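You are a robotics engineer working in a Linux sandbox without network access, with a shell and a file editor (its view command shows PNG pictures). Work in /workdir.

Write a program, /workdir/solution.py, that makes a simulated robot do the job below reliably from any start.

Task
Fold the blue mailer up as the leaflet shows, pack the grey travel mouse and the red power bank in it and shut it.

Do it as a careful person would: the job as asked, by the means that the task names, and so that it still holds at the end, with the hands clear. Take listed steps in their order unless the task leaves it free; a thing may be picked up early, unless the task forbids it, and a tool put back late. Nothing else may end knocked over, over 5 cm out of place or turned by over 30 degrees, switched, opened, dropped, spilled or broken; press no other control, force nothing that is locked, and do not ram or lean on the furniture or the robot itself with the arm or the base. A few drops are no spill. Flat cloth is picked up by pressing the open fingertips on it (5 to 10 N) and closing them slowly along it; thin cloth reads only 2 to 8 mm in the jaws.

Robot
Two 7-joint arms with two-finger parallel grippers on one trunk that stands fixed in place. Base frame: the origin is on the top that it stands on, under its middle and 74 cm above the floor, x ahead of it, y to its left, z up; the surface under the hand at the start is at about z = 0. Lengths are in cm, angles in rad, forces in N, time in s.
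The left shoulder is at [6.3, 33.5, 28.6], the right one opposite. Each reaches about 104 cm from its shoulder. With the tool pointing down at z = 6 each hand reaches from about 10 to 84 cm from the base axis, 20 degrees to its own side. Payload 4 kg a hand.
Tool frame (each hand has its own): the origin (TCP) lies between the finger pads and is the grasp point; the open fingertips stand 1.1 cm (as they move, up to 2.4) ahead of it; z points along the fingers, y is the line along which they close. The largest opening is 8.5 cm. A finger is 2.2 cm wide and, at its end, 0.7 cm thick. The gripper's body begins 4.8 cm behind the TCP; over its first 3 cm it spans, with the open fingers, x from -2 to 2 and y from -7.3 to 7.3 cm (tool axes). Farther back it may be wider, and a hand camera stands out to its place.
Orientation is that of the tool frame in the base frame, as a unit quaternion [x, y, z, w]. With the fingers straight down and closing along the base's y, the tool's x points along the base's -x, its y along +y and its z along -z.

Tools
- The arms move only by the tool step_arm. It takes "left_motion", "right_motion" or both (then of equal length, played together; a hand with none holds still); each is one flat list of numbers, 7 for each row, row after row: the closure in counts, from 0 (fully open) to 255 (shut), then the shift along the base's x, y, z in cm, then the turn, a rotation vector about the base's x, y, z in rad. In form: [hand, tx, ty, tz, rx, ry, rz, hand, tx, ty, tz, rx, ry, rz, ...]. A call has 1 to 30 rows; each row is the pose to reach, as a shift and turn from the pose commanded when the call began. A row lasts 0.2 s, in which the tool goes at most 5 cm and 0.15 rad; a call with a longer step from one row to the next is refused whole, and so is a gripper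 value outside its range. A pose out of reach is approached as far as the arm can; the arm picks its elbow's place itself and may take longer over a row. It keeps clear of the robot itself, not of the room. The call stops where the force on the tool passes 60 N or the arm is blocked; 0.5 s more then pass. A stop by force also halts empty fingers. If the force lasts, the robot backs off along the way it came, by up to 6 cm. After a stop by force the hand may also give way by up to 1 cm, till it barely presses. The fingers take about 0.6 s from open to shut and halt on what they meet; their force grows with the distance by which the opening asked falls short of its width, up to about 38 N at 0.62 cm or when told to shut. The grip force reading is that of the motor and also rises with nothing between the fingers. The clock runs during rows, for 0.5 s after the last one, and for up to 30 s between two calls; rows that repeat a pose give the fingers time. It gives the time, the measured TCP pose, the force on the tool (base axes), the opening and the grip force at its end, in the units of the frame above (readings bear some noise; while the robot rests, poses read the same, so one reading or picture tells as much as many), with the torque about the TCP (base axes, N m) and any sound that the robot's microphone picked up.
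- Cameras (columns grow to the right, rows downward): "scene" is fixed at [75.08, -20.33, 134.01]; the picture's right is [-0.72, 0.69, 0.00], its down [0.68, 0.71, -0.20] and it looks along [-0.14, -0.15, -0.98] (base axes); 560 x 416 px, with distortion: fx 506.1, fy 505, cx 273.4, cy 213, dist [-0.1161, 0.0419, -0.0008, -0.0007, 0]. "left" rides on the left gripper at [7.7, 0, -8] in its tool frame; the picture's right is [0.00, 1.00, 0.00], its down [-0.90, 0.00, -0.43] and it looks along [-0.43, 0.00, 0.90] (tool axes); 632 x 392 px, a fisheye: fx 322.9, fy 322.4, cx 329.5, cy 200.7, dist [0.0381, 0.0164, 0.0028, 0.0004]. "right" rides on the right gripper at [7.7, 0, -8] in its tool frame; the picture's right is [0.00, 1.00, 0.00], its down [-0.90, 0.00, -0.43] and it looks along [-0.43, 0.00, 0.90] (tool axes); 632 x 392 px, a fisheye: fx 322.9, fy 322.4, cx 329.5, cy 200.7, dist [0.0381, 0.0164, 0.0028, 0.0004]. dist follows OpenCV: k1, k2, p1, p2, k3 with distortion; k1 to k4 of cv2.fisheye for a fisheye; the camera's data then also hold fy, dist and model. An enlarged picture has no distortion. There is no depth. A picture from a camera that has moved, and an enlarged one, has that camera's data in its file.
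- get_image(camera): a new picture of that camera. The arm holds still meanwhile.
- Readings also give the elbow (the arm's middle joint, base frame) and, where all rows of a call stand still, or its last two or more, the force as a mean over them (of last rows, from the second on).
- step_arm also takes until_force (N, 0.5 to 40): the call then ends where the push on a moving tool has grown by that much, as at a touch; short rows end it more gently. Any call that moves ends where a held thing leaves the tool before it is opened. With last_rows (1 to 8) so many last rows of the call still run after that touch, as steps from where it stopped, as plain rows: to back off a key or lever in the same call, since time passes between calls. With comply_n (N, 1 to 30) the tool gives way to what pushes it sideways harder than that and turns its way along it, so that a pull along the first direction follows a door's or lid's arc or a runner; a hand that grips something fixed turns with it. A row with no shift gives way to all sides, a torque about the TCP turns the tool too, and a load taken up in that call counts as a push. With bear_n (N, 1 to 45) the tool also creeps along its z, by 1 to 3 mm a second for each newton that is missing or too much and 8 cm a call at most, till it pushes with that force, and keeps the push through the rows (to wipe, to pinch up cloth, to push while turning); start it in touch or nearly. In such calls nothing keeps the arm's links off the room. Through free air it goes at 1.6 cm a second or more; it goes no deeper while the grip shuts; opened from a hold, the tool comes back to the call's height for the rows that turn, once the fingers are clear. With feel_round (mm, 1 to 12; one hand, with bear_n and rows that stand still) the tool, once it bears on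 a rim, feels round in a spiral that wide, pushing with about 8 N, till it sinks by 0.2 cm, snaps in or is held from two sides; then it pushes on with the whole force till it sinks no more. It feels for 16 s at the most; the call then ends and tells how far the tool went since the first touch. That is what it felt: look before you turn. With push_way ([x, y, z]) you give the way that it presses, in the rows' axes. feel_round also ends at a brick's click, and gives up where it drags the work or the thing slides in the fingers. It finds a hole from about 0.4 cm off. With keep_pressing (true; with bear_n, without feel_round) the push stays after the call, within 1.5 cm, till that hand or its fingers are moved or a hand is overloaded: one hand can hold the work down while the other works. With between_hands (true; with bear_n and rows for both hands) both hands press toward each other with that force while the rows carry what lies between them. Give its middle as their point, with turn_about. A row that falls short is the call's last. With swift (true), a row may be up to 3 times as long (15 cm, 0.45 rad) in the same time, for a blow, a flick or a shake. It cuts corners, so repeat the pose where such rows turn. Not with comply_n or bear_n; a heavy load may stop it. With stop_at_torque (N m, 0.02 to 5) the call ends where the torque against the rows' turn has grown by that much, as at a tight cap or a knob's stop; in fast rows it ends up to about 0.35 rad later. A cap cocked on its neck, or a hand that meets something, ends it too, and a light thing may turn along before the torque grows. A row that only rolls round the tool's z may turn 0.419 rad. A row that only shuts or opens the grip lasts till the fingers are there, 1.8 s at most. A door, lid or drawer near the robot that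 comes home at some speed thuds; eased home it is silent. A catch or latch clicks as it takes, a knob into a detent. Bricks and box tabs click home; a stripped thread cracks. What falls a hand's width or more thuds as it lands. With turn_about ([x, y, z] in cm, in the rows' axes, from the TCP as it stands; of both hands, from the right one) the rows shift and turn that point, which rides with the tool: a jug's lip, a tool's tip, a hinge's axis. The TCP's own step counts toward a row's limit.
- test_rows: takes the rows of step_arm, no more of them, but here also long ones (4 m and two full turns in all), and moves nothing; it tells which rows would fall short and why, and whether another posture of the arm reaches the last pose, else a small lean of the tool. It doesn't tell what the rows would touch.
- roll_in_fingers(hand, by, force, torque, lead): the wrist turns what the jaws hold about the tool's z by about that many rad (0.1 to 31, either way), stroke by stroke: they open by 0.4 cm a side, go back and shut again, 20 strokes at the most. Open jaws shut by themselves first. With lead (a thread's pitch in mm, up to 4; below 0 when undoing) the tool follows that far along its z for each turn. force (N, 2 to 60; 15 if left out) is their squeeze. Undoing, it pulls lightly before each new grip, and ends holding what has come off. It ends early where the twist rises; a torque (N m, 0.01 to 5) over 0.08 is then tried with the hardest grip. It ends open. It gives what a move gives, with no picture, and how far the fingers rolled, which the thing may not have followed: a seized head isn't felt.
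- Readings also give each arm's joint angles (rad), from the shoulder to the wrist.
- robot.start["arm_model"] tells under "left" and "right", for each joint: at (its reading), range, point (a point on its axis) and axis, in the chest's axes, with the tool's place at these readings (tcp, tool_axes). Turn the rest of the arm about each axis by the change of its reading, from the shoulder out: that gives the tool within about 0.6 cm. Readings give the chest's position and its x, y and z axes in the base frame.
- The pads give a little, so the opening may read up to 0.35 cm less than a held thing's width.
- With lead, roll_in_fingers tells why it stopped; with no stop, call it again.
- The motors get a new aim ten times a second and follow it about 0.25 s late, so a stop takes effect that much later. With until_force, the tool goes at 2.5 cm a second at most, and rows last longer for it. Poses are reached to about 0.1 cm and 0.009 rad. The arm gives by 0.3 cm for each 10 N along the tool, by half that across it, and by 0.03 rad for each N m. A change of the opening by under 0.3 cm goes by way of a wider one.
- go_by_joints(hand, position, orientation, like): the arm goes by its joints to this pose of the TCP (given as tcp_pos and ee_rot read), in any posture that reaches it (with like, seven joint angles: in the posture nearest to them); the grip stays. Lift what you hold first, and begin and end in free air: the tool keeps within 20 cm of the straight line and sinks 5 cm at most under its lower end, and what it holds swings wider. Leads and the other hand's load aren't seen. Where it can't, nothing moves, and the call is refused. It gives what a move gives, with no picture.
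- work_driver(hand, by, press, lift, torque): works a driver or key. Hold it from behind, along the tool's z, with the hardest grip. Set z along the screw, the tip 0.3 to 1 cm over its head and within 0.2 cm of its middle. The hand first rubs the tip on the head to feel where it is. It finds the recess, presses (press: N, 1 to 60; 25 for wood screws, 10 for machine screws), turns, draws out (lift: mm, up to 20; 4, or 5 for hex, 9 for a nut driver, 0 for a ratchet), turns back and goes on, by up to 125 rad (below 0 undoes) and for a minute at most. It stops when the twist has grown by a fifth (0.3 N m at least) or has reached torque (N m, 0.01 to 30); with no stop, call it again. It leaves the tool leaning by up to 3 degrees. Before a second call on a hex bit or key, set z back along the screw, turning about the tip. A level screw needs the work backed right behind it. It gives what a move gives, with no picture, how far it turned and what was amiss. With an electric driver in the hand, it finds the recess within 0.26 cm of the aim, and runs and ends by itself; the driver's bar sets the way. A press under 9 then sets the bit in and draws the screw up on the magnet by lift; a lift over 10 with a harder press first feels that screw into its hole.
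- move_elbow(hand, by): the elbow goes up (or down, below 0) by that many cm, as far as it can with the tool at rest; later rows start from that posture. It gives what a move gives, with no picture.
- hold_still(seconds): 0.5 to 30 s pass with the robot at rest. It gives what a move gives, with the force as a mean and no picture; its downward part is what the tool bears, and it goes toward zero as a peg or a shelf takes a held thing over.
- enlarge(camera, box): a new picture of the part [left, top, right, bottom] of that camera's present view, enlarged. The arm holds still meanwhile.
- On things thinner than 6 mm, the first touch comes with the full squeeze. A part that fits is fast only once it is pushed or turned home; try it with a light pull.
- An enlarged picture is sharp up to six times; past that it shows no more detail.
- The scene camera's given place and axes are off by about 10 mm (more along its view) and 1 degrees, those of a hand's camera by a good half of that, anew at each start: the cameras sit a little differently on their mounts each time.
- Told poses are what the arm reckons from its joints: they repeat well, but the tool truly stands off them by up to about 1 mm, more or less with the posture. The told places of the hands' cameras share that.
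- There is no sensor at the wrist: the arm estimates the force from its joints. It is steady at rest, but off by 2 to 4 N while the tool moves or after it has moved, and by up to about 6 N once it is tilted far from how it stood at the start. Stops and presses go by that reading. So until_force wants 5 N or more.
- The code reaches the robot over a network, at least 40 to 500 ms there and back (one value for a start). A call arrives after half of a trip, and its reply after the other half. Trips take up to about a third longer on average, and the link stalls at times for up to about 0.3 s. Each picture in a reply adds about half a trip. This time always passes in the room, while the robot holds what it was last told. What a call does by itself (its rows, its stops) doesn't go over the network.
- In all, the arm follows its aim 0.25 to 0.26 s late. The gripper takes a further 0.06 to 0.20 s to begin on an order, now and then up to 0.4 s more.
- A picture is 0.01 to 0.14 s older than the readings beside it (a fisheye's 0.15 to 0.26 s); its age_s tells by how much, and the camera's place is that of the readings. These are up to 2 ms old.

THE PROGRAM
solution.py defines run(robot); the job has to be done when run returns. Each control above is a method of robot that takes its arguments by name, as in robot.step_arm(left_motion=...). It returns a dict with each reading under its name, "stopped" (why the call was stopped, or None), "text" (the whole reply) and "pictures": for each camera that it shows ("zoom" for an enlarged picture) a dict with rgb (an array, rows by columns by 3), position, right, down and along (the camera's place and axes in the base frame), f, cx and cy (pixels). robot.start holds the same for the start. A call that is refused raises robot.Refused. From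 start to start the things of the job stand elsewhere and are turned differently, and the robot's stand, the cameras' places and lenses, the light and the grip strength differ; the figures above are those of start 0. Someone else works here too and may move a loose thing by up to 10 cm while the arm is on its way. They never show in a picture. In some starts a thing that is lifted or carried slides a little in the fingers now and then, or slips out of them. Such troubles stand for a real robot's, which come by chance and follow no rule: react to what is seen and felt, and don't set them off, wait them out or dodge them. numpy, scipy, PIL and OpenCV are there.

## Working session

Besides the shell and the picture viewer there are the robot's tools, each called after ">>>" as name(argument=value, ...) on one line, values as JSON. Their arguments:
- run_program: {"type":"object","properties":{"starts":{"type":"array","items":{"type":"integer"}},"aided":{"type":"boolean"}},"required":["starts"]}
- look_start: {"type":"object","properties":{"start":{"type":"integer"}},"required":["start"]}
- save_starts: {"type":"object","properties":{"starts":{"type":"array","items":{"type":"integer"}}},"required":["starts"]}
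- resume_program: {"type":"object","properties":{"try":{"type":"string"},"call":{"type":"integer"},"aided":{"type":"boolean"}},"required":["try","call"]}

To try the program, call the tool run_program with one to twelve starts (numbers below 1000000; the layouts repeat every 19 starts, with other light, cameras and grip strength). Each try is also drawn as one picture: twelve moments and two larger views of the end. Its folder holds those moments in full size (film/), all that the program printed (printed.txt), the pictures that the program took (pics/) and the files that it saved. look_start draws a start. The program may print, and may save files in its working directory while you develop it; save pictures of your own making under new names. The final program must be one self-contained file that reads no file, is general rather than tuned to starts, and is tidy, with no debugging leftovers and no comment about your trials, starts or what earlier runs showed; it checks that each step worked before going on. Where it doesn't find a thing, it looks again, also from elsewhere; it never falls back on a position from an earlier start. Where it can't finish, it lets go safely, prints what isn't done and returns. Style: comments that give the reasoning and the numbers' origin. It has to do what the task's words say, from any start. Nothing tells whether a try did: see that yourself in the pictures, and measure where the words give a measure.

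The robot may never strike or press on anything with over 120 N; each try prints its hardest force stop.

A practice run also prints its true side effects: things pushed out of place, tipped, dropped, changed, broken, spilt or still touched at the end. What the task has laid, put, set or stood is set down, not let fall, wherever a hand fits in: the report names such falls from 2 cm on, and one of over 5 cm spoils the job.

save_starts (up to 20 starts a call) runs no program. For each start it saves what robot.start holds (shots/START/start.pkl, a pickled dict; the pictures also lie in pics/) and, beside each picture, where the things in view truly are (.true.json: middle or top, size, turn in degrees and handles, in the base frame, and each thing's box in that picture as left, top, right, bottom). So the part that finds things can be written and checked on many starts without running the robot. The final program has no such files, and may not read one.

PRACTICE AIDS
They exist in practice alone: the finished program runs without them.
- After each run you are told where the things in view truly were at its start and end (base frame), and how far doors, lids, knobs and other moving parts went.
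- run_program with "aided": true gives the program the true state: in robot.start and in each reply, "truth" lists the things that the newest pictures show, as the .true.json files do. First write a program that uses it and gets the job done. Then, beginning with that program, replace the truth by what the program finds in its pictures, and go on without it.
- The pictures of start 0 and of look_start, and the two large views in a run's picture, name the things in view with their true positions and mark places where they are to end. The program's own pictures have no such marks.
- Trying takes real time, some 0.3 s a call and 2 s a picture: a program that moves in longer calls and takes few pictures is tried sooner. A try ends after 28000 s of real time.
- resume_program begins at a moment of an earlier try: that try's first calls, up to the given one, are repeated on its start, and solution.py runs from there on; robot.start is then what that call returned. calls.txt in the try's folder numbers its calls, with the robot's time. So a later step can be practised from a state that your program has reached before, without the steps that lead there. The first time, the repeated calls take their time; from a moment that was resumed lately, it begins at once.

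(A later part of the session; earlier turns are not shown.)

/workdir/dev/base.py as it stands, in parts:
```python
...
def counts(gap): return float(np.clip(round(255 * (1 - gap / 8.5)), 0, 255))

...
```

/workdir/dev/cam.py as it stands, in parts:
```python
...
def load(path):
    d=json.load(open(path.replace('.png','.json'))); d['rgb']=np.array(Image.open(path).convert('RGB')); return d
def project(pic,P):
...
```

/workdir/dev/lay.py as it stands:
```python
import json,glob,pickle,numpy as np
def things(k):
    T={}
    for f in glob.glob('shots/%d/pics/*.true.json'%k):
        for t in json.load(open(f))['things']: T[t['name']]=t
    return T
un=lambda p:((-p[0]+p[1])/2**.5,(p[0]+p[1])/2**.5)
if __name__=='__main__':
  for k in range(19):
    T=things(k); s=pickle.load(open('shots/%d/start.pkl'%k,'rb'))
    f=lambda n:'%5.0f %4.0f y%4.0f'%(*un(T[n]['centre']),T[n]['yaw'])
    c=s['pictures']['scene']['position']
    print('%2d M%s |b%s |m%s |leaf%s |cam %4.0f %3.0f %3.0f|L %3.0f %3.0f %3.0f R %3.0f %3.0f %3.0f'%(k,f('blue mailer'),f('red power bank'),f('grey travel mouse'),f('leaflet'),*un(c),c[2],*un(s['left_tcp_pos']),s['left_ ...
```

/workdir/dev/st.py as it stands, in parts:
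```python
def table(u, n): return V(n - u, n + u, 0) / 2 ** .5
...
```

>>> run_program(starts=[0], aided=true)

```text
start 0: the program crashed; ended at 6 s after 3 calls; force stops 0; side effects: none; picture: runs/052_start0/film.png
truly, at the start (base frame, cm): blue mailer middle [61.6, -34.9, 0.2], turned 115.0 degrees; grey travel mouse middle [66.7, -63.7, 1.1], turned -40.0 degrees; blue mailer inside top [61.3, -35.0, 0.3], turned 115.0 degrees; red power bank middle [27.6, -35.8, 0.9], turned -127.0 degrees; blue mailer left lid wing middle [50.0, -52.5, 0.2], turned to 0.0 degrees (shut 90.0, open 0.0); blue mailer lid middle [45.4, -42.5, 0.2], turned to -0.0 degrees (shut 90.0, open 0.0); blue mailer left back ear middle [58.7, -49.6, 0.2], turned to 0.0 degrees (shut 90.0, open 0.0); blue mailer tuck flap middle [37.7, -46.1, 0.2], turned to -0.0 degrees (shut 90.0, open 0.0); leaflet middle [28.4, -65.4, 13.3], turned 138.0 degrees; blue mailer back wall middle [53.4, -38.7, 0.2], turned to -0.0 degrees (shut 90.0, open 0.0); blue mailer left outer wall middle [67.2, -46.6, 0.2], turned to -0.0 degrees (shut 90.0, open 0.0); blue mailer right lid wing middle [40.7, -32.5, 0.2], turned to 0.0 degrees (shut 90.0, open 0.0); blue mailer left wall top middle [68.6, -49.8, 0.2], turned to 0.0 degrees (shut 90.0, open 0.0); blue mailer left inner wall middle [70.1, -52.9, 0.2], turned to 0.0 degrees (shut 90.0, open 0.0); blue mailer right back ear middle [48.4, -27.7, 0.2], turned to 0.0 degrees (shut 90.0, open 0.0); blue mailer right inner wall middle [53.2, -16.8, 0.2], turned to 0.0 degrees (shut 90.0, open 0.0)
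truly, at the end (base frame, cm): blue mailer middle [61.6, -34.9, 0.2], turned 115.0 degrees; grey travel mouse middle [66.7, -63.7, 1.1], turned -40.0 degrees; blue mailer inside top [61.3, -35.0, 0.3], turned 115.0 degrees; red power bank middle [27.6, -35.8, 0.9], turned -127.0 degrees; blue mailer left inner wall middle [70.1, -52.9, 0.2], turned to 0.0 degrees (shut 90.0, open 0.0); red plug middle [78.8, -62.1, 0.6], turned 135.0 degrees; blue mailer left wall top middle [68.6, -49.8, 0.2], turned to 0.0 degrees (shut 90.0, open 0.0); blue mailer left back ear middle [58.7, -49.6, 0.2], turned to 0.0 degrees (shut 90.0, open 0.0); blue mailer left outer wall middle [67.2, -46.6, 0.2], turned to -0.0 degrees (shut 90.0, open 0.0); red plug middle [85.1, -68.4, 0.6], turned 135.0 degrees; blue mailer left lid wing middle [50.0, -52.5, 0.2], turned to 0.0 degrees (shut 90.0, open 0.0); red lead middle [89.1, -58.1, 0.3]; blue mailer left front ear middle [74.9, -42.1, 0.2], turned to -0.0 degrees (shut 90.0, open 0.0); green plug middle [89.8, -73.1, 0.6], turned 135.0 degrees; blue mailer back wall middle [53.4, -38.7, 0.2], turned to -0.0 degrees (shut 90.0, open 0.0); blue mailer lid middle [45.4, -42.5, 0.2], turned to -0.0 degrees (shut 90.0, open 0.0)
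truly, parts that move: blue mailer left lid wing turns from 90 (shut) to 0 (open) degrees: 0 at the start, 0 to 0 on the way, 0 at the end; blue mailer lid turns from 90 (shut) to 0 (open) degrees: -0 at the start, -0 to -0 on the way, -0 at the end; blue mailer left back ear turns from 90 (shut) to 0 (open) degrees: 0 at the start, 0 to 0 on the way, 0 at the end; blue mailer tuck flap turns from 90 (shut) to 0 (open) degrees: -0 at the start, -0 to -0 on the way, -0 at the end; blue mailer back wall turns from 90 (shut) to 0 (open) degrees: -0 at the start, -0 to -0 on the way, -0 at the end; blue mailer left outer wall turns from 90 (shut) to 0 (open) degrees: -0 at the start, -0 to -0 on the way, -0 at the end; blue mailer right lid wing turns from 90 (shut) to 0 (open) degrees: 0 at the start, 0 to 0 on the way, 0 at the end; blue mailer left wall top turns from 90 (shut) to 0 (open) degrees: 0 at the start, 0 to 0 on the way, 0 at the end
Traceback (most recent call last):
  File "solution.py", line 15, in run
    r=robot.get_image(camera='right'); show('over',r)
                                       ~~~~^^^^^^^^^^
  File "solution.py", line 9, in show
    print(l,r['right_tcp_pos'],r['right_contact_force'],r['stopped'],[(t['centre'],t['yaw'],t['tilt']) for t in m])
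            ~^^^^^^^^^^^^^^^^^
KeyError: 'right_tcp_pos'
```

```bash
cd /workdir; cat runs/052*/printed.txt
```

```text
Traceback (most recent call last):
  File "solution.py", line 15, in run
    r=robot.get_image(camera='right'); show('over',r)
                                       ~~~~^^^^^^^^^^
  File "solution.py", line 9, in show
    print(l,r['right_tcp_pos'],r['right_contact_force'],r['stopped'],[(t['centre'],t['yaw'],t['tilt']) for t in m])
            ~^^^^^^^^^^^^^^^^^
KeyError: 'right_tcp_pos'
```

>>> run_program(starts=[0], aided=true)

```text
start 0: the program ran to its end; ended at 13 s after 9 calls; force stops 0; side effects: none; picture: runs/053_start0/film.png
truly, at the start (base frame, cm): blue mailer middle [61.6, -34.9, 0.2], turned 115.0 degrees; grey travel mouse middle [66.7, -63.7, 1.1], turned -40.0 degrees; blue mailer inside top [61.3, -35.0, 0.3], turned 115.0 degrees; red power bank middle [27.6, -35.8, 0.9], turned -127.0 degrees; blue mailer left lid wing middle [50.0, -52.5, 0.2], turned to 0.0 degrees (shut 90.0, open 0.0); blue mailer lid middle [45.4, -42.5, 0.2], turned to -0.0 degrees (shut 90.0, open 0.0); blue mailer left back ear middle [58.7, -49.6, 0.2], turned to 0.0 degrees (shut 90.0, open 0.0); blue mailer tuck flap middle [37.7, -46.1, 0.2], turned to -0.0 degrees (shut 90.0, open 0.0); leaflet middle [28.4, -65.4, 13.3], turned 138.0 degrees; blue mailer back wall middle [53.4, -38.7, 0.2], turned to -0.0 degrees (shut 90.0, open 0.0); blue mailer left outer wall middle [67.2, -46.6, 0.2], turned to -0.0 degrees (shut 90.0, open 0.0); blue mailer right lid wing middle [40.7, -32.5, 0.2], turned to 0.0 degrees (shut 90.0, open 0.0); blue mailer left wall top middle [68.6, -49.8, 0.2], turned to 0.0 degrees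 (shut 90.0, open 0.0); blue mailer left inner wall middle [70.1, -52.9, 0.2], turned to 0.0 degrees (shut 90.0, open 0.0); blue mailer right back ear middle [48.4, -27.7, 0.2], turned to 0.0 degrees (shut 90.0, open 0.0); blue mailer right inner wall middle [53.2, -16.8, 0.2], turned to 0.0 degrees (shut 90.0, open 0.0)
truly, at the end (base frame, cm): blue mailer middle [61.5, -34.2, 0.2], turned 116.0 degrees; grey travel mouse middle [62.5, -59.5, 1.1], turned -43.0 degrees; blue mailer inside top [61.1, -34.3, 0.3], turned 116.0 degrees; red power bank middle [27.6, -35.8, 0.9], turned -127.0 degrees; blue mailer left inner wall middle [70.3, -52.0, 0.2], turned to -0.0 degrees (shut 90.0, open 0.0); blue mailer left back ear middle [58.8, -49.0, 0.2], turned to 0.0 degrees (shut 90.0, open 0.0); blue mailer left wall top middle [68.7, -49.0, 0.2], turned to -0.0 degrees (shut 90.0, open 0.0); blue mailer left outer wall middle [67.2, -45.8, 0.2], turned to 0.0 degrees (shut 90.0, open 0.0); blue mailer left lid wing middle [50.2, -52.0, 0.2], turned to 0.0 degrees (shut 90.0, open 0.0); red plug middle [78.8, -62.1, 0.6], turned 135.0 degrees; blue mailer left front ear middle [74.8, -41.1, 0.2], turned to 0.0 degrees (shut 90.0, open 0.0); blue mailer back wall middle [53.3, -38.2, 0.2], turned to -0.0 degrees (shut 90.0, open 0.0); red plug middle [85.1, -68.4, 0.6], turned 135.0 degrees; blue mailer lid middle [45.4, -42.1, 0.2], turned to 0.0 degrees (shut 90.0, open 0.0); red lead middle [89.1, -58.1, 0.3]; blue mailer tuck flap middle [37.7, -45.8, 0.2], turned to -0.0 degrees (shut 90.0, open 0.0)
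truly, parts that move: blue mailer left lid wing turns from 90 (shut) to 0 (open) degrees: 0 at the start, 0 to 0 on the way, 0 at the end; blue mailer lid turns from 90 (shut) to 0 (open) degrees: -0 at the start, -0 to -0 on the way, 0 at the end; blue mailer left back ear turns from 90 (shut) to 0 (open) degrees: 0 at the start, 0 to 0 on the way, 0 at the end; blue mailer tuck flap turns from 90 (shut) to 0 (open) degrees: -0 at the start, -0 to -0 on the way, -0 at the end; blue mailer back wall turns from 90 (shut) to 0 (open) degrees: -0 at the start, -0 to -0 on the way, -0 at the end; blue mailer left outer wall turns from 90 (shut) to 0 (open) degrees: -0 at the start, -0 to -0 on the way, 0 at the end; blue mailer right lid wing turns from 90 (shut) to 0 (open) degrees: 0 at the start, 0 to 0 on the way, 0 at the end; blue mailer left wall top turns from 90 (shut) to 0 (open) degrees: 0 at the start, 0 to 0 on the way, -0 at the end
over None None [([66.7, -63.7, 1.1], -40.0, 0)]
on [66.95, -63.91, 4.51] [-1.3, 0.8, 0.7] [([66.7, -63.7, 1.1], -40.0, 0)]
drag [65.53, -62.49, 4.53] [-1.2, -0.2, 2.0] [([65.3, -62.3, 1.1], -40.0, 0)]
drag [64.03, -61.12, 4.5] [-1.5, -0.2, 3.3] [([63.9, -60.9, 1.1], -43.0, 0)]
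drag [62.64, -59.75, 4.53] [-0.7, -0.2, 4.2] [([62.5, -59.5, 1.1], -43.0, 0)]
up None None [([62.5, -59.5, 1.1], -43.0, 0)]
```

```bash
cd /workdir
cat > dev/col.py <<'E'
import sys; sys.path.insert(0,'dev')
from cam import *; from lay import *
def at(pic,P,r=2):
    u,v=np.round(project(pic,P)).astype(int); H,W=pic['rgb'].shape[:2]
    if not(r<=u<W-r and r<=v<H-r): return None
    return np.median(pic['rgb'][v-r:v+r+1,u-r:u+r+1].reshape(-1,3),0)
for k in range(19):
    T=things(k); s=pickle.load(open('shots/%d/start.pkl'%k,'rb')); line='%2d'%k
    for c in ('scene','right'):
        pic=s['pictures'][c]; im=pic['rgb'].reshape(-1,3).astype(float); lum=im.sum(1)
        hi=im[(lum>np.percentile(lum,60))&(im.max(1)<250)]; w=np.median(hi/hi[:,:1],0)
        m=np.array(T['grey travel mouse']['centre']); 
        tab=at(pic,[m[0]-9,m[1]+5,0])
        line+=' | %s w %.2f %.2f'%(c[0],w[1],w[2])
        for n,P in (('tab',[m[0]-10,m[1]+3,0]),('blue',T['blue mailer']['centre']),('mouse',m+[0,0,1]),('bank',np.array(T['red power bank']['centre'])+[0,0,.9])):
            x=at(pic,P)
            line+=' %s %s'%(n[0:2],'-' if x is None else '%3d,%3d,%3d'%tuple(x/w))
    print(line)
print({k:(v if k!='rgb' else v.shape) for k,v in s['pictures']['right'].items()}); print([k for k in s])
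E
python3 dev/col.py; python3 - <<'E'
import json,glob
for f in sorted(glob.glob('/workdir/runs/0[0-2]*/pics/*zoom*.json'))[:1]:
    print(f,open(f).read()); import cv2; print(cv2.imread(f.replace('.json','.png')).shape)
E
```

```text
 0 | s w 0.91 0.74 ta 222,223,221 bl  80,122,191 mo 152,158,176 ba 221, 76, 70 | r w 0.93 0.77 ta 222,223,222 bl  76,119,187 mo 139,144,159 ba -
 1 | s w 0.95 0.78 ta 201,200,200 bl  74,112,177 mo 141,146,159 ba 154,132,132 | r w 0.91 0.73 ta 192,192,192 bl  68,107,170 mo 133,139,153 ba 172, 64, 65
 2 | s w 0.95 0.74 ta 207,206,203 bl  88,129,201 mo 156,162,180 ba 167,116,108 | r w 0.93 0.73 ta 215,215,214 bl  82,127,201 mo 165,172,189 ba -
 3 | s w 0.93 0.77 ta 171,170,170 bl  59, 93,149 mo 132,136,153 ba 169, 85, 82 | r w 0.91 0.72 ta 141,141,140 bl  46, 73,119 mo  90, 94,105 ba -
 4 | s w 0.90 0.70 ta 205,207,208 bl  74,115,182 mo 154,162,179 ba 198, 90, 86 | r w 0.93 0.74 ta 176,175,176 bl  61, 95,152 mo 136,142,158 ba 160, 43, 37
 5 | s w 0.91 0.73 ta  65, 82,122 bl  61, 94,148 mo 115,119,130 ba 156, 52, 48 | r w 0.90 0.69 ta  50, 77,123 bl  62, 98,156 mo 137,142,160 ba -
 6 | s w 0.94 0.74 ta  58, 88,139 bl  59, 91,143 mo 125,132,147 ba 144, 53, 51 | r w 0.95 0.77 ta 195,195,196 bl  64,100,157 mo 137,142,157 ba -
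 7 | s w 0.97 0.81 ta 196,194,191 bl  75,117,182 mo 155,162,179 ba 168, 53, 47 | r w 0.95 0.76 ta 229,228,225 bl 100,149,228 mo 190,199,225 ba -
 8 | s w 0.83 0.62 ta 146,145,144 bl  50, 77,123 mo 111,114,127 ba 150, 70, 72 | r w 0.97 0.79 ta 162,161,162 bl  53, 84,136 mo 112,117,131 ba -
 9 | s w 0.90 0.71 ta 179,178,177 bl  67,101,157 mo 161,160,160 ba 133,125,124 | r w 0.91 0.72 ta 174,173,171 bl  65,100,159 mo 116,120,134 ba 169, 69, 67
10 | s w 0.94 0.78 ta 196,196,194 bl  71,111,175 mo 141,149,165 ba 184, 67, 60 | r w 0.90 0.74 ta 170,169,170 bl  54, 86,139 mo 119,125,137 ba -
11 | s w 0.95 0.77 ta 175,176,173 bl  70,105,167 mo 142,146,164 ba 171, 60, 58 | r w 0.97 0.80 ta 197,196,194 bl  74,116,184 mo 165,173,193 ba 250,217,234
12 | s w 0.96 0.81 ta 215,214,215 bl  82,130,209 mo 184,192,215 ba 217, 80, 76 | r w 0.97 0.83 ta 165,167,169 bl  68,108,171 mo 142,149,165 ba 179,176,176
13 | s w 0.97 0.83 ta 173,170,166 bl  57, 88,136 mo 115,116,116 ba 152,116,111 | r w 1.01 0.89 ta 165,164,164 bl  53, 84,134 mo  95, 99,109 ba -
14 | s w 0.97 0.80 ta 156,155,150 bl  51, 83,130 mo 108,113,124 ba 138, 99, 96 | r w 0.96 0.78 ta 191,189,189 bl  63, 98,155 mo 130,137,152 ba 192,135,142
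15 | s w 0.91 0.72 ta 172,170,166 bl  71,110,174 mo 146,152,169 ba 185, 87, 86 | r w 0.99 0.81 ta 194,193,192 bl  75,118,188 mo 160,168,187 ba 255,258,312
16 | s w 0.98 0.79 ta 153,153,153 bl  49, 81,130 mo 101,106,118 ba 137, 62, 60 | r w 0.95 0.76 ta 164,163,163 bl  58, 91,145 mo 115,120,135 ba 157, 82, 87
17 | s w 0.92 0.72 ta 197,196,196 bl  65,101,158 mo 141,147,161 ba 167, 55, 54 | r w 0.98 0.79 ta 198,196,197 bl  70,106,165 mo 144,152,167 ba -
18 | s w 0.96 0.77 ta 156,153,147 bl  67,100,154 mo 137,142,156 ba 150, 49, 41 | r w 0.95 0.77 ta 147,146,140 bl  57, 88,139 mo 125,130,145 ba -
{'position': array([ 35.3 , -63.88,  36.25]), 'right': array([-1.5e-03,  1.0e+00, -7.0e-04]), 'down': array([0.9034, 0.0016, 0.4287]), 'along': array([ 0.4287, -0.    , -0.9034]), 'f': 322.9, 'cx': 329.5, 'cy': 200.7, 'fy': 322.4, 'dist': array([0.0381, 0.0164, 0.0028, 0.0004]), 'model': 'fisheye', 'age_s': 0.172, 'rgb': (392, 632, 3)}
['stopped', 'text', 'time_s', 'left_tcp_pos', 'left_ee_rot', 'left_contact_force', 'left_wrist_torque', 'left_finger_gap', 'left_grasp_force', 'left_joint angles', 'left_elbow', 'right_tcp_pos', 'right_ee_rot', 'right_contact_force', 'right_wrist_torque', 'right_finger_gap', 'right_grasp_force', 'right_joint angles', 'right_elbow', 'chest position', 'chest axes', 'pictures', 'arm_model']
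/workdir/runs/002_start0/pics/003_zoom.json {"position": [75.08, -20.33, 134.01], "right": [-0.7224, 0.6915, 0.0], "down": [0.677, 0.7072, -0.2041], "along": [-0.1411, -0.1474, -0.979], "f": 1383.4, "cx": 261.0, "cy": 619.2, "age_s": 0.07}
(414, 560, 3)
```

```bash
cd /workdir; mkdir -p src
cat > src/a_geom.py <<'E'
"""Fold the blue mailer as its leaflet shows, pack the mouse and the power bank, shut it.

Lengths are in cm and angles in degrees, unless they go to the robot. Most ways are laid out
in the mailer's own frame: the origin lies on the table under the middle of its floor, x runs
along its long side, y toward the lid. The left hand works at the end s = +1 (x > 0), the
right hand at the end s = -1. e = -1 stands for the front wall, e = +1 for the back wall.
"""
import math

import cv2
import numpy as np
from scipy.spatial.transform import Rotation

X, Y, Z = np.eye(3)
ENDS = (1, -1)
HAND = {1: 'left', -1: 'right'}


class Trouble(Exception):
    """A step went wrong; the hands let go, the mailer is looked at, and the job goes on."""


# ------------------------------------------------------------------------------ geometry

def vec(*values):
    return np.array(values, float)


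def unit(v):
    return np.asarray(v, float) / np.linalg.norm(v)


def sin(deg):
    return math.sin(math.radians(deg))


def cos(deg):
    return math.cos(math.radians(deg))


def bearing(v):
    return math.degrees(math.atan2(v[1], v[0]))


def wrapped(deg, period=360):
    return (deg + period / 2) % period - period / 2


def rot(axis, deg):
    """The matrix of a turn about a unit axis."""
    x, y, z = axis
    cross = np.array([[0, -z, y], [z, 0, -x], [-y, x, 0]])
    return np.eye(3) + sin(deg) * cross + (1 - cos(deg)) * cross @ cross


def turn_between(first, second):
    """The rotation vector (rad) that leads from one orientation to another."""
    return Rotation.from_matrix(second @ first.T).as_rotvec()


def pointing(along, camera):
    """Tool axes: the fingers point along `along`, the hand's camera stands toward `camera`."""
    z = unit(along)
    x = unit(camera - z * (z @ camera))
    return np.column_stack([x, np.cross(z, x), z])


def leaning(deg, toward, camera):
    """Tool axes: fingers down, the wrist leaning by `deg` toward the level way `toward`."""
    return pointing(-(unit(toward) * sin(deg) + Z * cos(deg)), camera)


class Frame:
    """A place on the table with a heading."""

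    def __init__(self, origin=(0, 0), yaw=0.0):
        self.origin, self.yaw, self.axes = vec(origin[0], origin[1], 0), yaw, rot(Z, yaw)

    def outward(self, points):
        return np.asarray(points, float) @ self.axes.T + self.origin

    def inward(self, points):
        return (np.asarray(points, float) - self.origin) @ self.axes


# ---------------------------------------------------------------------------- the mailer

CARD = 0.3                  # thickness; the creases lie in the middle of it
WALL_TOP = 6.6              # height of a rolled end wall
END_X, WALL_Y = 9.84, 5.9   # the creases round the floor
TOP_X, INNER_X = 16.15, 16.82   # the double crease over which an end wall is rolled
LID_Y, TUCK_Y = 12.2, 23.67
EAR_X, WING_X = 9.5, 8.7


def lay_out_blank():
    """Each panel's parent, crease (a point and the way it folds) and outline on the flat blank.

    The figures were measured on pictures of the blank, rectified onto the table's plane.
    """
    def mirrored(half):
        return half + [(-x, y) for x, y in reversed(half) if x]

    panels = {
        'floor': (None, None, None, mirrored([(END_X, -WALL_Y), (END_X, WALL_Y)])),
        ('wall', -1): ('floor', (0, -WALL_Y), -X, mirrored(
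            [(0, -11.0), (0.7, -11.3), (1.05, -12.05), (EAR_X, -12.05), (EAR_X, -WALL_Y)])),
        ('wall', 1): ('floor', (0, WALL_Y), X, mirrored([(EAR_X, WALL_Y), (EAR_X, LID_Y)])),
        'lid': (('wall', 1), (0, LID_Y), X, mirrored([(WING_X, LID_Y), (WING_X, TUCK_Y)])),
        'tuck': ('lid', (0, TUCK_Y), X, mirrored(
            [(8.05, TUCK_Y), (8.05, 26.5), (7.85, 27.4), (7.35, 28.15), (6.6, 28.62), (5.75, 28.8)])),
    }
    ear = [(EAR_X, 6.2), (10.3, 6.05), (14.4, 6.05), (14.75, 6.4), (14.75, 10.25), (12.4, 11.6),
           (EAR_X, 11.85)]
    wing = [(WING_X, 12.3), (10.3, 12.8), (11.7, 14.0), (12.8, 15.3), (13.8, 17.1), (13.8, 20.75),
            (WING_X, 22.6)]
    strips = (('outer', END_X, 6.0, TOP_X, 6.0), ('top', TOP_X, 5.55, INNER_X, 5.55),
              ('inner', INNER_X, 5.55, 22.5, 5.25))
    for s in ENDS:
        for e in (1, -1):
            panels['ear', s, e] = (('wall', e), (s * EAR_X, 0), -s * Y, [(s * x, e * y) for x, y in ear])
        panels['wing', s] = ('lid', (s * WING_X, 0), -s * Y, [(s * x, y) for x, y in wing])
        parent = 'floor'
        for name, x0, w0, x1, w1 in strips:
            outline = [(s * x0, -w0), (s * x1, -w1), (s * x1, w1), (s * x0, w0)]
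            panels[name, s] = (parent, (s * x0, 0), -s * Y, outline)
            parent = (name, s)
    return panels


PANELS = lay_out_blank()
CREASES = [name for name in PANELS if name != 'floor']
UPRIGHT = {('wall', -1): 90, ('wall', 1): 90}


def placed(fold):
    """For the crease angles `fold` (0 = flat): each panel's turn and shift from the flat blank."""
    out = {'floor': (np.eye(3), np.zeros(3))}
    for name in CREASES:
        parent, at, axis, _ = PANELS[name]
        turn, shift = out[parent]
        if fold.get(name):
            bend, hinge = rot(axis, fold[name]), vec(*at, CARD / 2)
            turn, shift = turn @ bend, shift + turn @ (hinge - bend @ hinge)
        out[name] = (turn, shift)
    return out


def spot(fold, name, x, y, z=CARD / 2):
    """Where a point of the flat blank is once folded; z = 0 is the card's outer face."""
    turn, shift = placed(fold)[name]
    return turn @ vec(x, y, z) + shift


def swung(pose, point, axis, deg):
    """A pose (fingertip, tool axes, opening) turned about an axis through a point."""
    turn = rot(axis, deg)
    return turn @ (pose[0] - point) + point, turn @ pose[1], pose[2]


E
cat > src/b_arm.py <<'E'
# ------------------------------------------------------------------------------ the arms

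FULL = 8.5      # the gripper's widest opening
WRIST = 31.0    # from the TCP back to the last bending joint, as in the arm's model


def tip_ahead(gap):
    """How far the fingertips stand ahead of the TCP: 1.1 open, 2.4 shut, on 5.7 cm links."""
    return min(2.4, math.sqrt(5.7 ** 2 - (gap / 2 - 0.5) ** 2) - 3.19)


def hand_balls(gap):
    """Balls (x, y, z, radius) in the tool frame that cover the gripper and its camera."""
    tip, side = tip_ahead(gap), gap / 2
    knuckle = vec(0, 4.6 + 1.2 * gap / FULL, -6.2 - 3 * gap / FULL)
    root = vec(0, side + 1.7, tip - 5.0)
    finger = [(0, side + 0.5, tip - back, 1.1) for back in (0.9, 2.2, 3.5)]
    finger += [(*(root + (knuckle - root) * t), 1.6) for t in (0, 0.5, 1)]
    balls = finger + [(x, -y, z, r) for x, y, z, r in finger]
    balls += [(0, 0, -6.8, 2.6), (7.6, 0, -10.2, 2.6), (5.5, 2, -15, 2.4), (5.5, -2, -15, 2.4),
              (-3.4, 0, -10.2, 2.2)]
    return np.array(balls + [(0, 0, -back, 4.3) for back in np.arange(12.5, WRIST + 2, 3.2)])


class Arm:
    """One arm's kinematics, from the model that the robot tells at the start."""

    def __init__(self, start, hand):
        model, chest = start['arm_model'][hand], vec(*start['chest position'])
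        self.at, self.limits = vec(*model['at']), np.array(model['range'])
        self.points = np.array(model['point']) + chest
        self.axes = np.array([unit(axis) for axis in model['axis']])
        self.tcp = vec(*model['tcp']) + chest
        self.tool = Rotation.from_matrix(np.array(model['tool_axes']).T).as_matrix()
        self.shoulder = self.points[1]

    def forward(self, angles):
        """TCP, tool axes, and a point and the axis of each joint."""
        bends = Rotation.from_rotvec(self.axes * (angles - self.at)[:, None]).as_matrix()
        turn, shift, points, axes = np.eye(3), np.zeros(3), [], []
        for point, axis, bend in zip(self.points, self.axes, bends):
            points.append(turn @ point + shift)
            axes.append(turn @ axis)
            turn, shift = turn @ bend, shift + turn @ (point - bend @ point)
        return turn @ self.tcp + shift, turn @ self.tool, np.array(points), np.array(axes)

    @staticmethod
    def swivel(points):
        """How far (rad) the elbow is swung from straight up, about the shoulder-wrist line."""
        line = unit(points[5] - points[1])
        up, elbow = unit(Z - line * line[2]), points[3] - points[1]
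        return math.atan2(elbow @ np.cross(up, line), elbow @ up)

    def room(self, angles):
        """Degrees left to the nearest end of a joint."""
        return math.degrees(np.minimum(angles - self.limits[:, 0], self.limits[:, 1] - angles).min())

    def solve(self, tcp, tool, swivel, angles):
        """The joint angles for a pose that lie nearest to `angles`, or None (damped Newton)."""
        for _ in range(40):
            here, axes_here, points, axes = self.forward(angles)
            swing = self.swivel(points)
            error = np.r_[(tcp - here) / 30, turn_between(axes_here, tool),
                          0.3 * (math.radians(swivel) - swing)]
            if np.abs(error).max() < 2e-3:
                return angles
            slope = np.zeros((7, 7))
            slope[:3], slope[3:6] = np.cross(axes, here - points).T / 30, axes.T
            for i in range(4):
                moved = points.copy()
                moved[i + 1:] += 1e-4 * np.cross(axes[i], points[i + 1:] - points[i])
                slope[6, i] = 0.3 * (self.swivel(moved) - swing) / 1e-4
            change = slope.T @ np.linalg.solve(slope @ slope.T + 1e-4 * np.eye(7), error)
            angles = angles + change * min(1, 0.4 / np.abs(change).max())
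            angles[3] = max(angles[3], 0.05)
        return None

    def posture(self, tcp, tool, swivel):
        """Joint angles for a pose with the elbow up, of the two wrist flips the freer; or None."""
        wrist = tcp - WRIST * tool[:, 2] - self.shoulder
        heading = math.atan2(wrist[1], wrist[0]) * self.axes[0][2]
        for bend in (1.2, -0.6):
            angles = self.solve(tcp, tool, swivel, vec(heading, 0.7, 0, 1.2, 0, bend, 0))
            if angles is not None:
                flipped = angles + vec(0, 0, 0, 0, math.pi, -2 * angles[5], math.pi)
                return max((wrapped(a, 2 * math.pi) for a in (angles, flipped)),
                           key=lambda a: min(self.room(a), 20) - abs(a[4]))
        return None

    def balls(self, angles, gap):
        """Balls (x, y, z, radius) in the base frame that cover the arm and its hand."""
        tcp, tool, points, _ = self.forward(angles)
        hand = hand_balls(gap)
        hand[:, :3] = hand[:, :3] @ tool.T + tcp
        links = [np.linspace(points[a], points[b], 12) for a, b in ((1, 3), (3, 5))]
        return np.vstack([hand, np.c_[np.vstack(links), np.full(24, 6.0)]])


E
python3 - <<'E'
import pickle,numpy as np
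exec(open('/workdir/src/a_geom.py').read()+open('/workdir/src/b_arm.py').read())
s=pickle.load(open('/workdir/shots/0/start.pkl','rb'))
for h in ('left','right'):
    a=Arm(s,h); q=vec(*s[h+'_joint angles']); p,R,pts,ax=a.forward(q); print(p,s[h+'_tcp_pos'],a.shoulder,np.degrees(a.posture(p,R,0)).round(),np.degrees(q).round(), pts[3],s[h+'_elbow'])
E
```

```text
[54.27463179 -0.40570865 33.07958711] [54.32, -0.4, 33.05] [ 6.28 33.46 28.58] [ 35.  41.   2.  43.  -1.  97. 146.] [ 32.  41.  -8.  42.   6.  97. 143.] [29.85298982 19.01747044 60.30168375] [29.89, 19.0, 60.31]
[ 47.88216496 -51.02377254  27.41748582] [47.91, -51.0, 27.39] [  6.03 -33.54  28.58] [ -23.   22.    1.   86.   -0.   73. -156.] [   3.   24.   40.   87.  -16.   75. -141.] [ 23.7753299  -32.63439256  66.72678468] [23.81, -32.61, 66.7]
```

```bash
cd /workdir; cat > src/d_eyes.py <<'E'
# -------------------------------------------------------------------------------- seeing

class View:
    """One picture: where points fall in it, and what its pixels may be."""

    def __init__(self, camera, picture, mount, balls):
        self.camera, self.picture, self.mount = camera, picture, mount
        self.remount(np.zeros(6))
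        rgb = cv2.GaussianBlur(picture['rgb'].astype(np.float32), (0, 0), 0.7)
        # The bright, warm pixels are mostly table: scaled to be neutral, they undo the colour cast.
        warm = rgb[(rgb[..., 2] < 1.1 * rgb[..., 0]) & (rgb.max(2) < 250) & (rgb.min(2) > 20)]
        if len(warm) > 100:
            bright = warm[warm.sum(1) >= np.median(warm.sum(1))]
            rgb = rgb / np.median(bright / bright[:, :1], axis=0).astype(np.float32)
            self.table_light = float(np.median(bright[:, 0]))
        else:
            self.table_light = 180.0
        self.rgb = rgb
        self.open = self.past_robot(balls)
        # (blue - red) / blue is about 0.5 on the card and under 0.2 on grey and black things.
        # Cloth of a deeper blue has less green than the card's two thirds of its blue.
        red, green, blue = rgb.transpose(2, 0, 1)
        self.blue = np.minimum((blue - red) / (blue + 20) - 0.27, (green + 8) / (blue + 8) - 0.45)
        self.card = np.clip(cv2.resize(self.blue, None, fx=0.5, fy=0.5, interpolation=cv2.INTER_AREA) * 10,
                            -1, 1) * cv2.resize(self.open, None, fx=0.5, fy=0.5)

    def remount(self, fix):
        """Correct the told camera pose by a shift (cm) and a turn (degrees) in its mount's axes."""
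        told = self.picture
        turn = Rotation.from_rotvec(self.mount @ np.radians(fix[3:])).as_matrix()
        self.eye = np.asarray(told['position']) + self.mount @ fix[:3]
        self.axes = turn @ np.column_stack([told['right'], told['down'], told['along']])

    def project(self, points):
        """Pixel (column, row) of each point, by OpenCV's lens models."""
        told = self.picture
        local = (np.asarray(points, float) - self.eye) @ self.axes
        off_axis = np.hypot(local[..., 0], local[..., 1]) + 1e-9
        k = told.get('dist')
        if k is not None and told.get('model') == 'fisheye':
            angle = np.arctan2(off_axis, local[..., 2])
            scale = angle * np.polyval([*k[::-1], 1], np.minimum(angle, 1.5) ** 2) / off_axis
            x, y = local[..., 0] * scale, local[..., 1] * scale
        else:
            depth = np.maximum(local[..., 2], 0.1 * off_axis)
            x, y = local[..., 0] / depth, local[..., 1] / depth
            if k is not None:
                r2 = np.minimum(x * x + y * y, 1.0)
                scale = 1 + k[0] * r2 + k[1] * r2 ** 2 + k[4] * r2 ** 3
                x, y = (x * scale + 2 * k[2] * x * y + k[3] * (r2 + 2 * x * x),
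                        y * scale + k[2] * (r2 + 2 * y * y) + 2 * k[3] * x * y)
        return np.stack([told['f'] * x + told['cx'], told.get('fy', told['f']) * y + told['cy']], -1)

    def past_robot(self, balls):
        """1 where the picture looks past the robot, 0 where an arm or a hand may be."""
        mask = np.ones(self.rgb.shape[:2], np.float32)
        slack = 2.0 if self.camera == 'scene' else 0.3      # what the told camera pose may be off by
        ring = np.radians(np.arange(0, 360, 30))
        for *centre, radius in balls:
            ray = centre - self.eye
            if ray @ self.axes[:, 2] > radius + 1:
                across = pointing(ray, self.axes[:, 0] + 0.1 * self.axes[:, 1])
                rim = centre + (radius + slack) * np.c_[np.cos(ring), np.sin(ring)] @ across[:, :2].T
                cv2.fillPoly(mask, [self.project(rim).astype(np.int32)], 0)
        return mask


def sample(image, pixels):
    """An image's values at an array of pixels; 0 outside it."""
    grid = pixels.reshape(-1, pixels.shape[-2], 2).astype(np.float32)
    return cv2.remap(image, grid, None, cv2.INTER_LINEAR).reshape(pixels.shape[:-1])


def climb(score, start, steps, halvings):
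    """Pattern search: walk each parameter by its step while the score rises, then halve the steps."""
    best, top = np.array(start, float), score(start)
    for scale in 0.5 ** np.arange(halvings):
        for _ in range(8):
            before = top
            for i in np.flatnonzero(steps):
                for step in (steps[i] * scale, -steps[i] * scale):
                    trial = best.copy()
                    trial[i] += step
                    value = score(trial)
                    if value > top:
                        best, top = trial, value
                        break
            if top == before:
                break
    return best, top


class Outline:
    """The mailer's panels as rims of points. A state is x, y, yaw and the crease angles."""

    def __init__(self):
        self.rims, self.spans, first = {}, [], 0
        for name, (_, _, _, corners) in PANELS.items():
            corners = np.array(corners, float)
            rim = np.vstack([np.linspace(a, b, 2 * math.ceil(np.linalg.norm(b - a) / 0.9) + 1)[1::2]
                             for a, b in zip(corners, np.roll(corners, -1, 0))])
            self.rims[name] = np.c_[rim, np.full(len(rim), CARD / 2)]
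            self.spans.append(slice(first, first + len(rim)))
            first += len(rim)

    def points(self, state):
        """All rim points in the base frame, and their panels' normals."""
        frame, panels = Frame(state[:2], state[2]), placed(dict(zip(CREASES, state[3:])))
        points = [self.rims[name] @ turn.T + shift for name, (turn, shift) in panels.items()]
        normals = [np.tile(turn[:, 2], (len(self.rims[name]), 1)) for name, (turn, _) in panels.items()]
        return frame.outward(np.vstack(points)), np.vstack(normals) @ frame.axes.T

    @staticmethod
    def pixels(view, points, normals):
        """The rims as the camera sees them: cut edges aren't blue, so only the nearer face counts."""
        side = np.sign(np.sum((view.eye - points) * normals, axis=1, keepdims=True))
        return view.project(points + side * normals * CARD / 2)

    def silhouette(self, pixels, shape):
        mask = np.zeros(shape, np.uint8)
        for span in self.spans:
            cv2.fillPoly(mask, [np.round(pixels[span] * 8).astype(np.int32)], 1, shift=3)
        return mask

    def cover(self, views, state):
        """Blue pixels under the silhouette, less the others under it."""
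        shape = self.points(state)
        return sum(float(view.card[self.silhouette(self.pixels(view, *shape) / 2 - 0.25,
                                                   view.card.shape) > 0].sum()) for view in views)

    def edges(self, view, shape, reach):
        """Match the silhouette's points with the nearest end of the blue along their normals.

        Gives the matched points' numbers, normals and pixels, and how many points were in view.
        """
        pixels = self.pixels(view, *shape)
        mask = self.silhouette(pixels, view.blue.shape).astype(np.float32)
        along = np.vstack([np.roll(pixels[span], -1, 0) - np.roll(pixels[span], 1, 0) for span in self.spans])
        normal = along[:, ::-1] * (1, -1) / (np.linalg.norm(along, axis=1, keepdims=True) + 1e-9)

        def beside(image, offsets):
            return sample(image, pixels[:, None] + np.asarray(offsets)[:, None] * normal[:, None])

        sides = beside(mask, (-2.5, 2.5))
        normal[sides[:, 1] > sides[:, 0]] *= -1
        in_view = ((beside(mask, (2.5, 4.0)).max(1) < 0.1) & (beside(mask, (-2.0, -3.0)).min(1) > 0.9)
                   & (beside(view.open, (-4.0, 0.0, 4.0)).min(1) > 0.9))
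        offsets = np.arange(-reach - 2, reach + 3.0)
        blue, free = beside(view.blue, offsets), beside(view.open, offsets)
        inside, outside = blue[:, 2:-2], blue[:, 3:-1]
        ends = (inside > 0) & (outside <= 0) & (blue[:, :-4] > 0) & (blue[:, 4:] <= 0) & (free[:, 4:] > 0.9)
        where = np.where(ends, offsets[2:-2] + inside / np.maximum(inside - outside, 1e-6), np.inf)
        nearest = where[np.arange(len(where)), np.abs(where).argmin(1)]
        found = np.flatnonzero(in_view & np.isfinite(nearest))
        return found, normal[found], pixels[found] + nearest[found, None] * normal[found], in_view.sum()

    def fit(self, views, state, spread, fixes, calibrate=False):
        """Gauss-Newton on the silhouette's edges, with `spread` as each parameter's prior deviation.

        With `calibrate`, the cameras' mounting errors in `fixes` are solved for too. Gives the
        state, and for each view how many edge points it shows and how many of them fit.
        """
        cameras, free = list(fixes) if calibrate else [], np.flatnonzero(spread)
        guess = np.r_[state[free], np.zeros(6 * len(cameras))]
        # The cameras are told to about 1 cm and 1 degree.
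        weight = 1 / np.r_[spread[free], np.ones(6 * len(cameras))] ** 2
        state = state.copy()
        for reach in (24, 24, 16, 10, 6, 4, 3, 3) if calibrate else (12, 8, 6, 4, 3, 3):
            shape = self.points(state)
            nudged = [self.points(state + 0.05 * np.eye(len(state))[i]) for i in free]
            now = np.concatenate([state[free]] + [fixes[camera] for camera in cameras])
            hessian, gradient, tally = np.diag(weight), weight * (guess - now), []
            for view in views:
                view.remount(fixes[view.camera])
                found, normal, target, in_view = self.edges(view, shape, reach)

                def misses(points, normals):
                    return np.sum((target - self.pixels(view, points[found], normals[found])) * normal, axis=1)

                miss, slope = misses(*shape), np.zeros((len(found), len(now)))
                for i, other in enumerate(nudged):
                    slope[:, i] = (miss - misses(*other)) / 0.05
                for i in range(6 * calibrate):
                    view.remount(fixes[view.camera] + 0.05 * np.eye(6)[i])
                    slope[:, len(free) + 6 * cameras.index(view.camera) + i] = (miss - misses(*shape)) / 0.05
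                # Neighbouring points err alike, so each counts as if it were 3 px off; outliers less.
                trust = 1 / (1 + (3 * miss / reach) ** 2) ** 2 / 3 ** 2
                hessian += slope.T @ (slope * trust[:, None])
                gradient += slope.T @ (miss * trust)
                tally.append((in_view, np.sum(np.abs(miss) < 2.5)))
            change = np.linalg.solve(hessian, gradient)
            state[free] += change[:len(free)]
            for camera, part in zip(cameras, change[len(free):].reshape(-1, 6)):
                fixes[camera] = fixes[camera] + part
        for view in views:
            view.remount(fixes[view.camera])
        return state, np.array(tally)

    def find_blank(self, views):
        """The flat blank anywhere within the arms' reach: the largest patch of blue, turned to fit."""
        grid = np.stack(np.meshgrid(np.arange(-20, 110.0), np.arange(-110, 110.0), [CARD]), -1)[:, :, 0]
        blue = np.max([sample(view.card, view.project(grid) / 2) for view in views], axis=0)
        patch = cv2.GaussianBlur(np.maximum(blue, 0), (0, 0), 9)
        middle = grid[np.unravel_index(patch.argmax(), patch.shape)]
        # The blank's middle of area lies 6.5 cm behind its floor's.
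        starts = [np.r_[(middle - 6.5 * rot(Z, yaw) @ Y)[:2], yaw, np.zeros(len(CREASES))]
                  for yaw in range(0, 360, 10)]
        start = max(starts, key=lambda state: self.cover(views, state))
        return climb(lambda state: self.cover(views, state), start, vec(2, 2, 4), 3)[0]


def find_table_edge(views, blank):
    """The table's edge in front of the blank, where bright table gives way to dark floor.

    Gives a frame on the edge, next to the robot's base: x runs along it, y into the table.
    """
    reach, along = np.arange(2, 40, 0.25), np.arange(-40, 40.0)
    best = (0.0, None)
    for yaw in blank.yaw + np.arange(-50, 50, 0.5):
        line = Frame(blank.origin, yaw)
        grid = line.outward(np.stack(np.meshgrid(along, -reach, [0.0]), -1)[:, :, 0])
        drop, count = np.zeros(len(reach) - 4), np.zeros(len(reach) - 4)
        for view in views:
            pixels = view.project(grid)
            light = sample(view.rgb[..., 0].copy(), pixels) / view.table_light
            usable = (sample(view.open, pixels) > 0.9) & (sample(view.blue, pixels) < -0.05)
            both = usable[:-4] & usable[4:]
            drop += np.sum(np.clip(light[:-4] - light[4:], -0.5, 0.5) * both, axis=1)
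            count += both.sum(1)
        contrast = drop / (count + 20)
        if contrast.max() > best[0]:
            edge = Frame(line.outward(-Y * reach[contrast.argmax() + 2]), yaw)
            best = (contrast.max(), Frame(edge.outward(X * edge.inward(np.zeros(3))[0]), yaw))
    return best[1] if best[0] > 0.12 else None


E
cat > dev/lib.py <<'E'
import sys,glob,pickle,json,time
sys.path.insert(0,'/workdir/dev')
from lay import things,un
exec(''.join(open(f).read() for f in sorted(glob.glob('/workdir/src/*.py'))))
def views_of(s,cams=('scene','left','right')):
    arms={h:Arm(s,h) for h in ('left','right')}
    balls=np.vstack([arms[h].balls(vec(*s[h+'_joint angles']),s[h+'_finger_gap']) for h in arms])
    return [View(c,s['pictures'][c],np.eye(3) if c=='scene' else Rotation.from_quat(s[c+'_ee_rot']).as_matrix(),balls) for c in cams]
def overlay(view,O,state,scale=1):
    im=view.picture['rgb'][...,::-1].copy(); im[view.open<.5]=im[view.open<.5]*.6+np.array([0,0,60])
    im=cv2.resize(im,None,fx=scale,fy=scale,interpolation=cv2.INTER_CUBIC)
    if state is not None:
        px=(O.pixels(view,*O.points(state))+.5)*scale-.5
        for sp in O.spans: cv2.polylines(im,[np.round(px[sp]*8).astype(np.int32)],True,(0,255,255),1,cv2.LINE_AA,3)
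    return im
E
cat > dev/t1.py <<'E'
from lib import *
O=Outline()
for k in range(19):
    s=pickle.load(open('shots/%d/start.pkl'%k,'rb')); T=things(k); t=time.time()
    vs=views_of(s); st=O.find_blank(vs[:1]); t1=time.time()
    fixes={c:np.zeros(6) for c in ('scene','left','right')}
    sp=np.zeros(19); sp[:3]=10
    st2,tal=O.fit(vs,st,sp,fixes,True); t2=time.time()
    e=find_table_edge(vs[:1],Frame(st2[:2],st2[2]))
    m=T['blue mailer']; tr=np.r_[m['centre'][:2],m['yaw']]
    print(k,np.round(wrapped(st[:3]-tr),1),np.round(wrapped(st2[:3]-tr),1),tal.tolist(),None if e is None else (np.round(un(e.origin),1),round(wrapped(e.yaw),1)),'%.1f %.1f %.1f'%(t1-t,t2-t1,time.time()-t2))
    if k==7: cv2.imwrite('pics/a.png',np.hstack([overlay(v,O,st2)[:392] for v in (vs[0],vs[2])]))
E
python3 dev/t1.py
```

```text
0 [-0.5 -1.8  0. ] [0.3 0.2 0.1] [[196, 196], [209, 208], [200, 198]] (array([ 0.1, 32.6]), np.float64(135.1)) 0.3 0.1 0.3
1 [-0.1  1.8 -1. ] [-0.2  0.8 -0.2] [[217, 217], [134, 134], [201, 201]] (array([-0.1, 33. ]), np.float64(134.8)) 0.2 0.1 0.2
2 [ 1.4 -2.9  0. ] [0.2 0.  0.1] [[216, 216], [152, 152], [164, 163]] (array([ 0.1, 32.6]), np.float64(135.1)) 0.1 0.1 0.2
3 [ 0.2 -0.8  0. ] [-0.   0.5 -0.4] [[208, 208], [170, 167], [203, 201]] (array([ 0.1, 32.4]), np.float64(135.1)) 0.2 0.1 0.3
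4 [-0.3 -0.3 -1. ] [-0.   0.3 -0.2] [[216, 216], [170, 170], [200, 200]] (array([-0.1, 33. ]), np.float64(134.8)) 0.2 0.1 0.2
5 [-2.7  0.4  1. ] [-0.5  0.5  0.6] [[213, 213], [116, 116], [192, 190]] (array([ 0.1, 32.2]), np.float64(135.1)) 0.1 0.1 0.2
6 [-0.3 -2.6  1. ] [ 0.3 -0.   0.5] [[217, 217], [179, 179], [212, 212]] (array([-0. , 32.6]), np.float64(135.0)) 0.1 0.1 0.2
7 [-0.9 -0.5 -2. ] [ 0.1 -0.3 -0.3] [[211, 211], [176, 175], [164, 164]] (array([-0.5, 33.3]), np.float64(134.2)) 0.1 0.1 0.2
8 [-0.7 -1.9  0. ] [-0.3 -0.1  0. ] [[197, 197], [119, 119], [204, 204]] (array([-0.3, 32.9]), np.float64(134.5)) 0.2 0.1 0.4
9 [-1.3  2.7  1. ] [-0.2  0.5  0.8] [[212, 212], [136, 134], [202, 202]] (array([ 0.2, 32.4]), np.float64(135.3)) 0.2 0.1 0.3
10 [-0.2 -0.2  0. ] [0.3 0.5 0.1] [[217, 217], [103, 103], [206, 206]] (array([-0.2, 33.3]), np.float64(134.6)) 0.2 0.1 0.3
11 [-1.  -0.8  0. ] [-0.  -0.   0.1] [[200, 200], [117, 117], [165, 165]] (array([ 0. , 32.1]), np.float64(135.1)) 0.2 0.1 0.3
12 [ 0.7 -1.6  0. ] [0.3 0.2 0.3] [[218, 218], [159, 157], [173, 170]] (array([ 0.2, 32.4]), np.float64(135.3)) 0.2 0.1 0.3
13 [2.5 1.6 0. ] [0.3 0.7 0.3] [[209, 209], [205, 205], [187, 187]] (array([ 0.1, 33. ]), np.float64(135.3)) 0.1 0.1 0.2
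14 [ 0.3  1.9 -1. ] [ 0.1  0.6 -0.6] [[216, 216], [195, 195], [206, 206]] (array([-0.1, 33. ]), np.float64(134.9)) 0.1 0.1 0.2
15 [-0.3 -0.   0. ] [-0.6 -0.3 -0.2] [[216, 216], [130, 130], [194, 193]] (array([-0.4, 32.4]), np.float64(134.3)) 0.1 0.1 0.2
16 [0.3 0.5 1. ] [ 0.2 -0.1  0.5] [[216, 216], [209, 209], [201, 196]] (array([ 0. , 32.5]), np.float64(135.0)) 0.2 0.1 0.2
17 [-2.4 -0.1  1. ] [-0.1  0.2  0.4] [[216, 216], [138, 138], [180, 180]] (array([-0.1, 32.7]), np.float64(134.9)) 0.2 0.1 0.3
18 [-0.7 -1.9  0. ] [-0.3 -0.7 -0.3] [[214, 214], [131, 131], [134, 134]] (array([-0.2, 32.1]), np.float64(134.7)) 0.2 0.1 0.2
```

```bash
cd /workdir
cat runs/*/printed.txt | grep -h -E "STOP|>>" | sed -E 's/-?[0-9]+(\.[0-9]+)?/N/g' | cut -c1-190 | sort | uniq -c | sort -rn | head -32; sed -n 1,12p runs/050*/calls.txt | cut -c1-200
```

```text
     14   >> stops so far: N
      9   >> right hand out of reach, approached as far as the arm can: row N
      7   >> the right upper arm leant on something, up to N N
      4   STOP stopped in row N (right hand): the arm was blocked (upper arm on something outside); the commanded pose is now the measured one
      4   STOP stopped in row N (left hand): the arm was blocked (hand on something outside); the commanded pose is now the measured one
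      4   >> stopped in row N (left hand): the arm was blocked (hand on something outside); the commanded pose is now the measured one
      4   >> right hand out of reach, approached as far as the arm can: row N (row N: joint N at its end (N is at the shoulder); short by N cm and N rad)
      4   >> heard: click, click
      3   STOP stopped in row N (right hand): the force on the tool passed its limit at N N (the readings are from after the stop); the commanded pose is now the measured one
      3   >> left hand out of reach, approached as far as the arm can: row N (row N: joint N at its end (N is at the shoulder); short by N cm and N rad)
      3   >> hardest press of base, trunk or arm so far: N N
      2   STOP stopped in row N (right hand): the held thing left the tool; the commanded pose is now the measured one
      2   >> right hand out of reach, approached as far as the arm can: row N (row N: the arm would meet the other arm; short by N cm and N rad)
      2   >> left hand out of reach, approached as far as the arm can: row N (row N: joint N, N at its end (N is at the shoulder); short by N cm and N rad)
      1   STOP stopped in row N (right hand): the force on the tool passed its limit at N N (the readings are from after the
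      1   STOP stopped in row N (right hand): the arm was blocked (upper arm on the other arm); the commanded pose is now the measured one
      1   STOP stopped in row N (left hand): the held thing left the tool; the commanded pose is now the measured one
      1   STOP stopped in row N (left hand): the arm was blocked; the commanded pose is now the measured one
      1   >> stopped in row N (right hand): the held thing left the tool; the commanded pose is now the measured one
      1   >> stopped in row N (right hand): the arm was blocked (upper arm on the other arm); the commanded pose is now the measured one
1 0.1 s get_image
2 11.5 s go_by_joints
3 13.0 s step_arm
4 14.6 s step_arm
5 16.3 s step_arm
6 17.9 s step_arm
7 19.6 s step_arm
8 20.6 s step_arm
9 23.4 s step_arm
10 25.9 s step_arm
11 30.4 s go_by_joints
12 32.5 s step_arm
```

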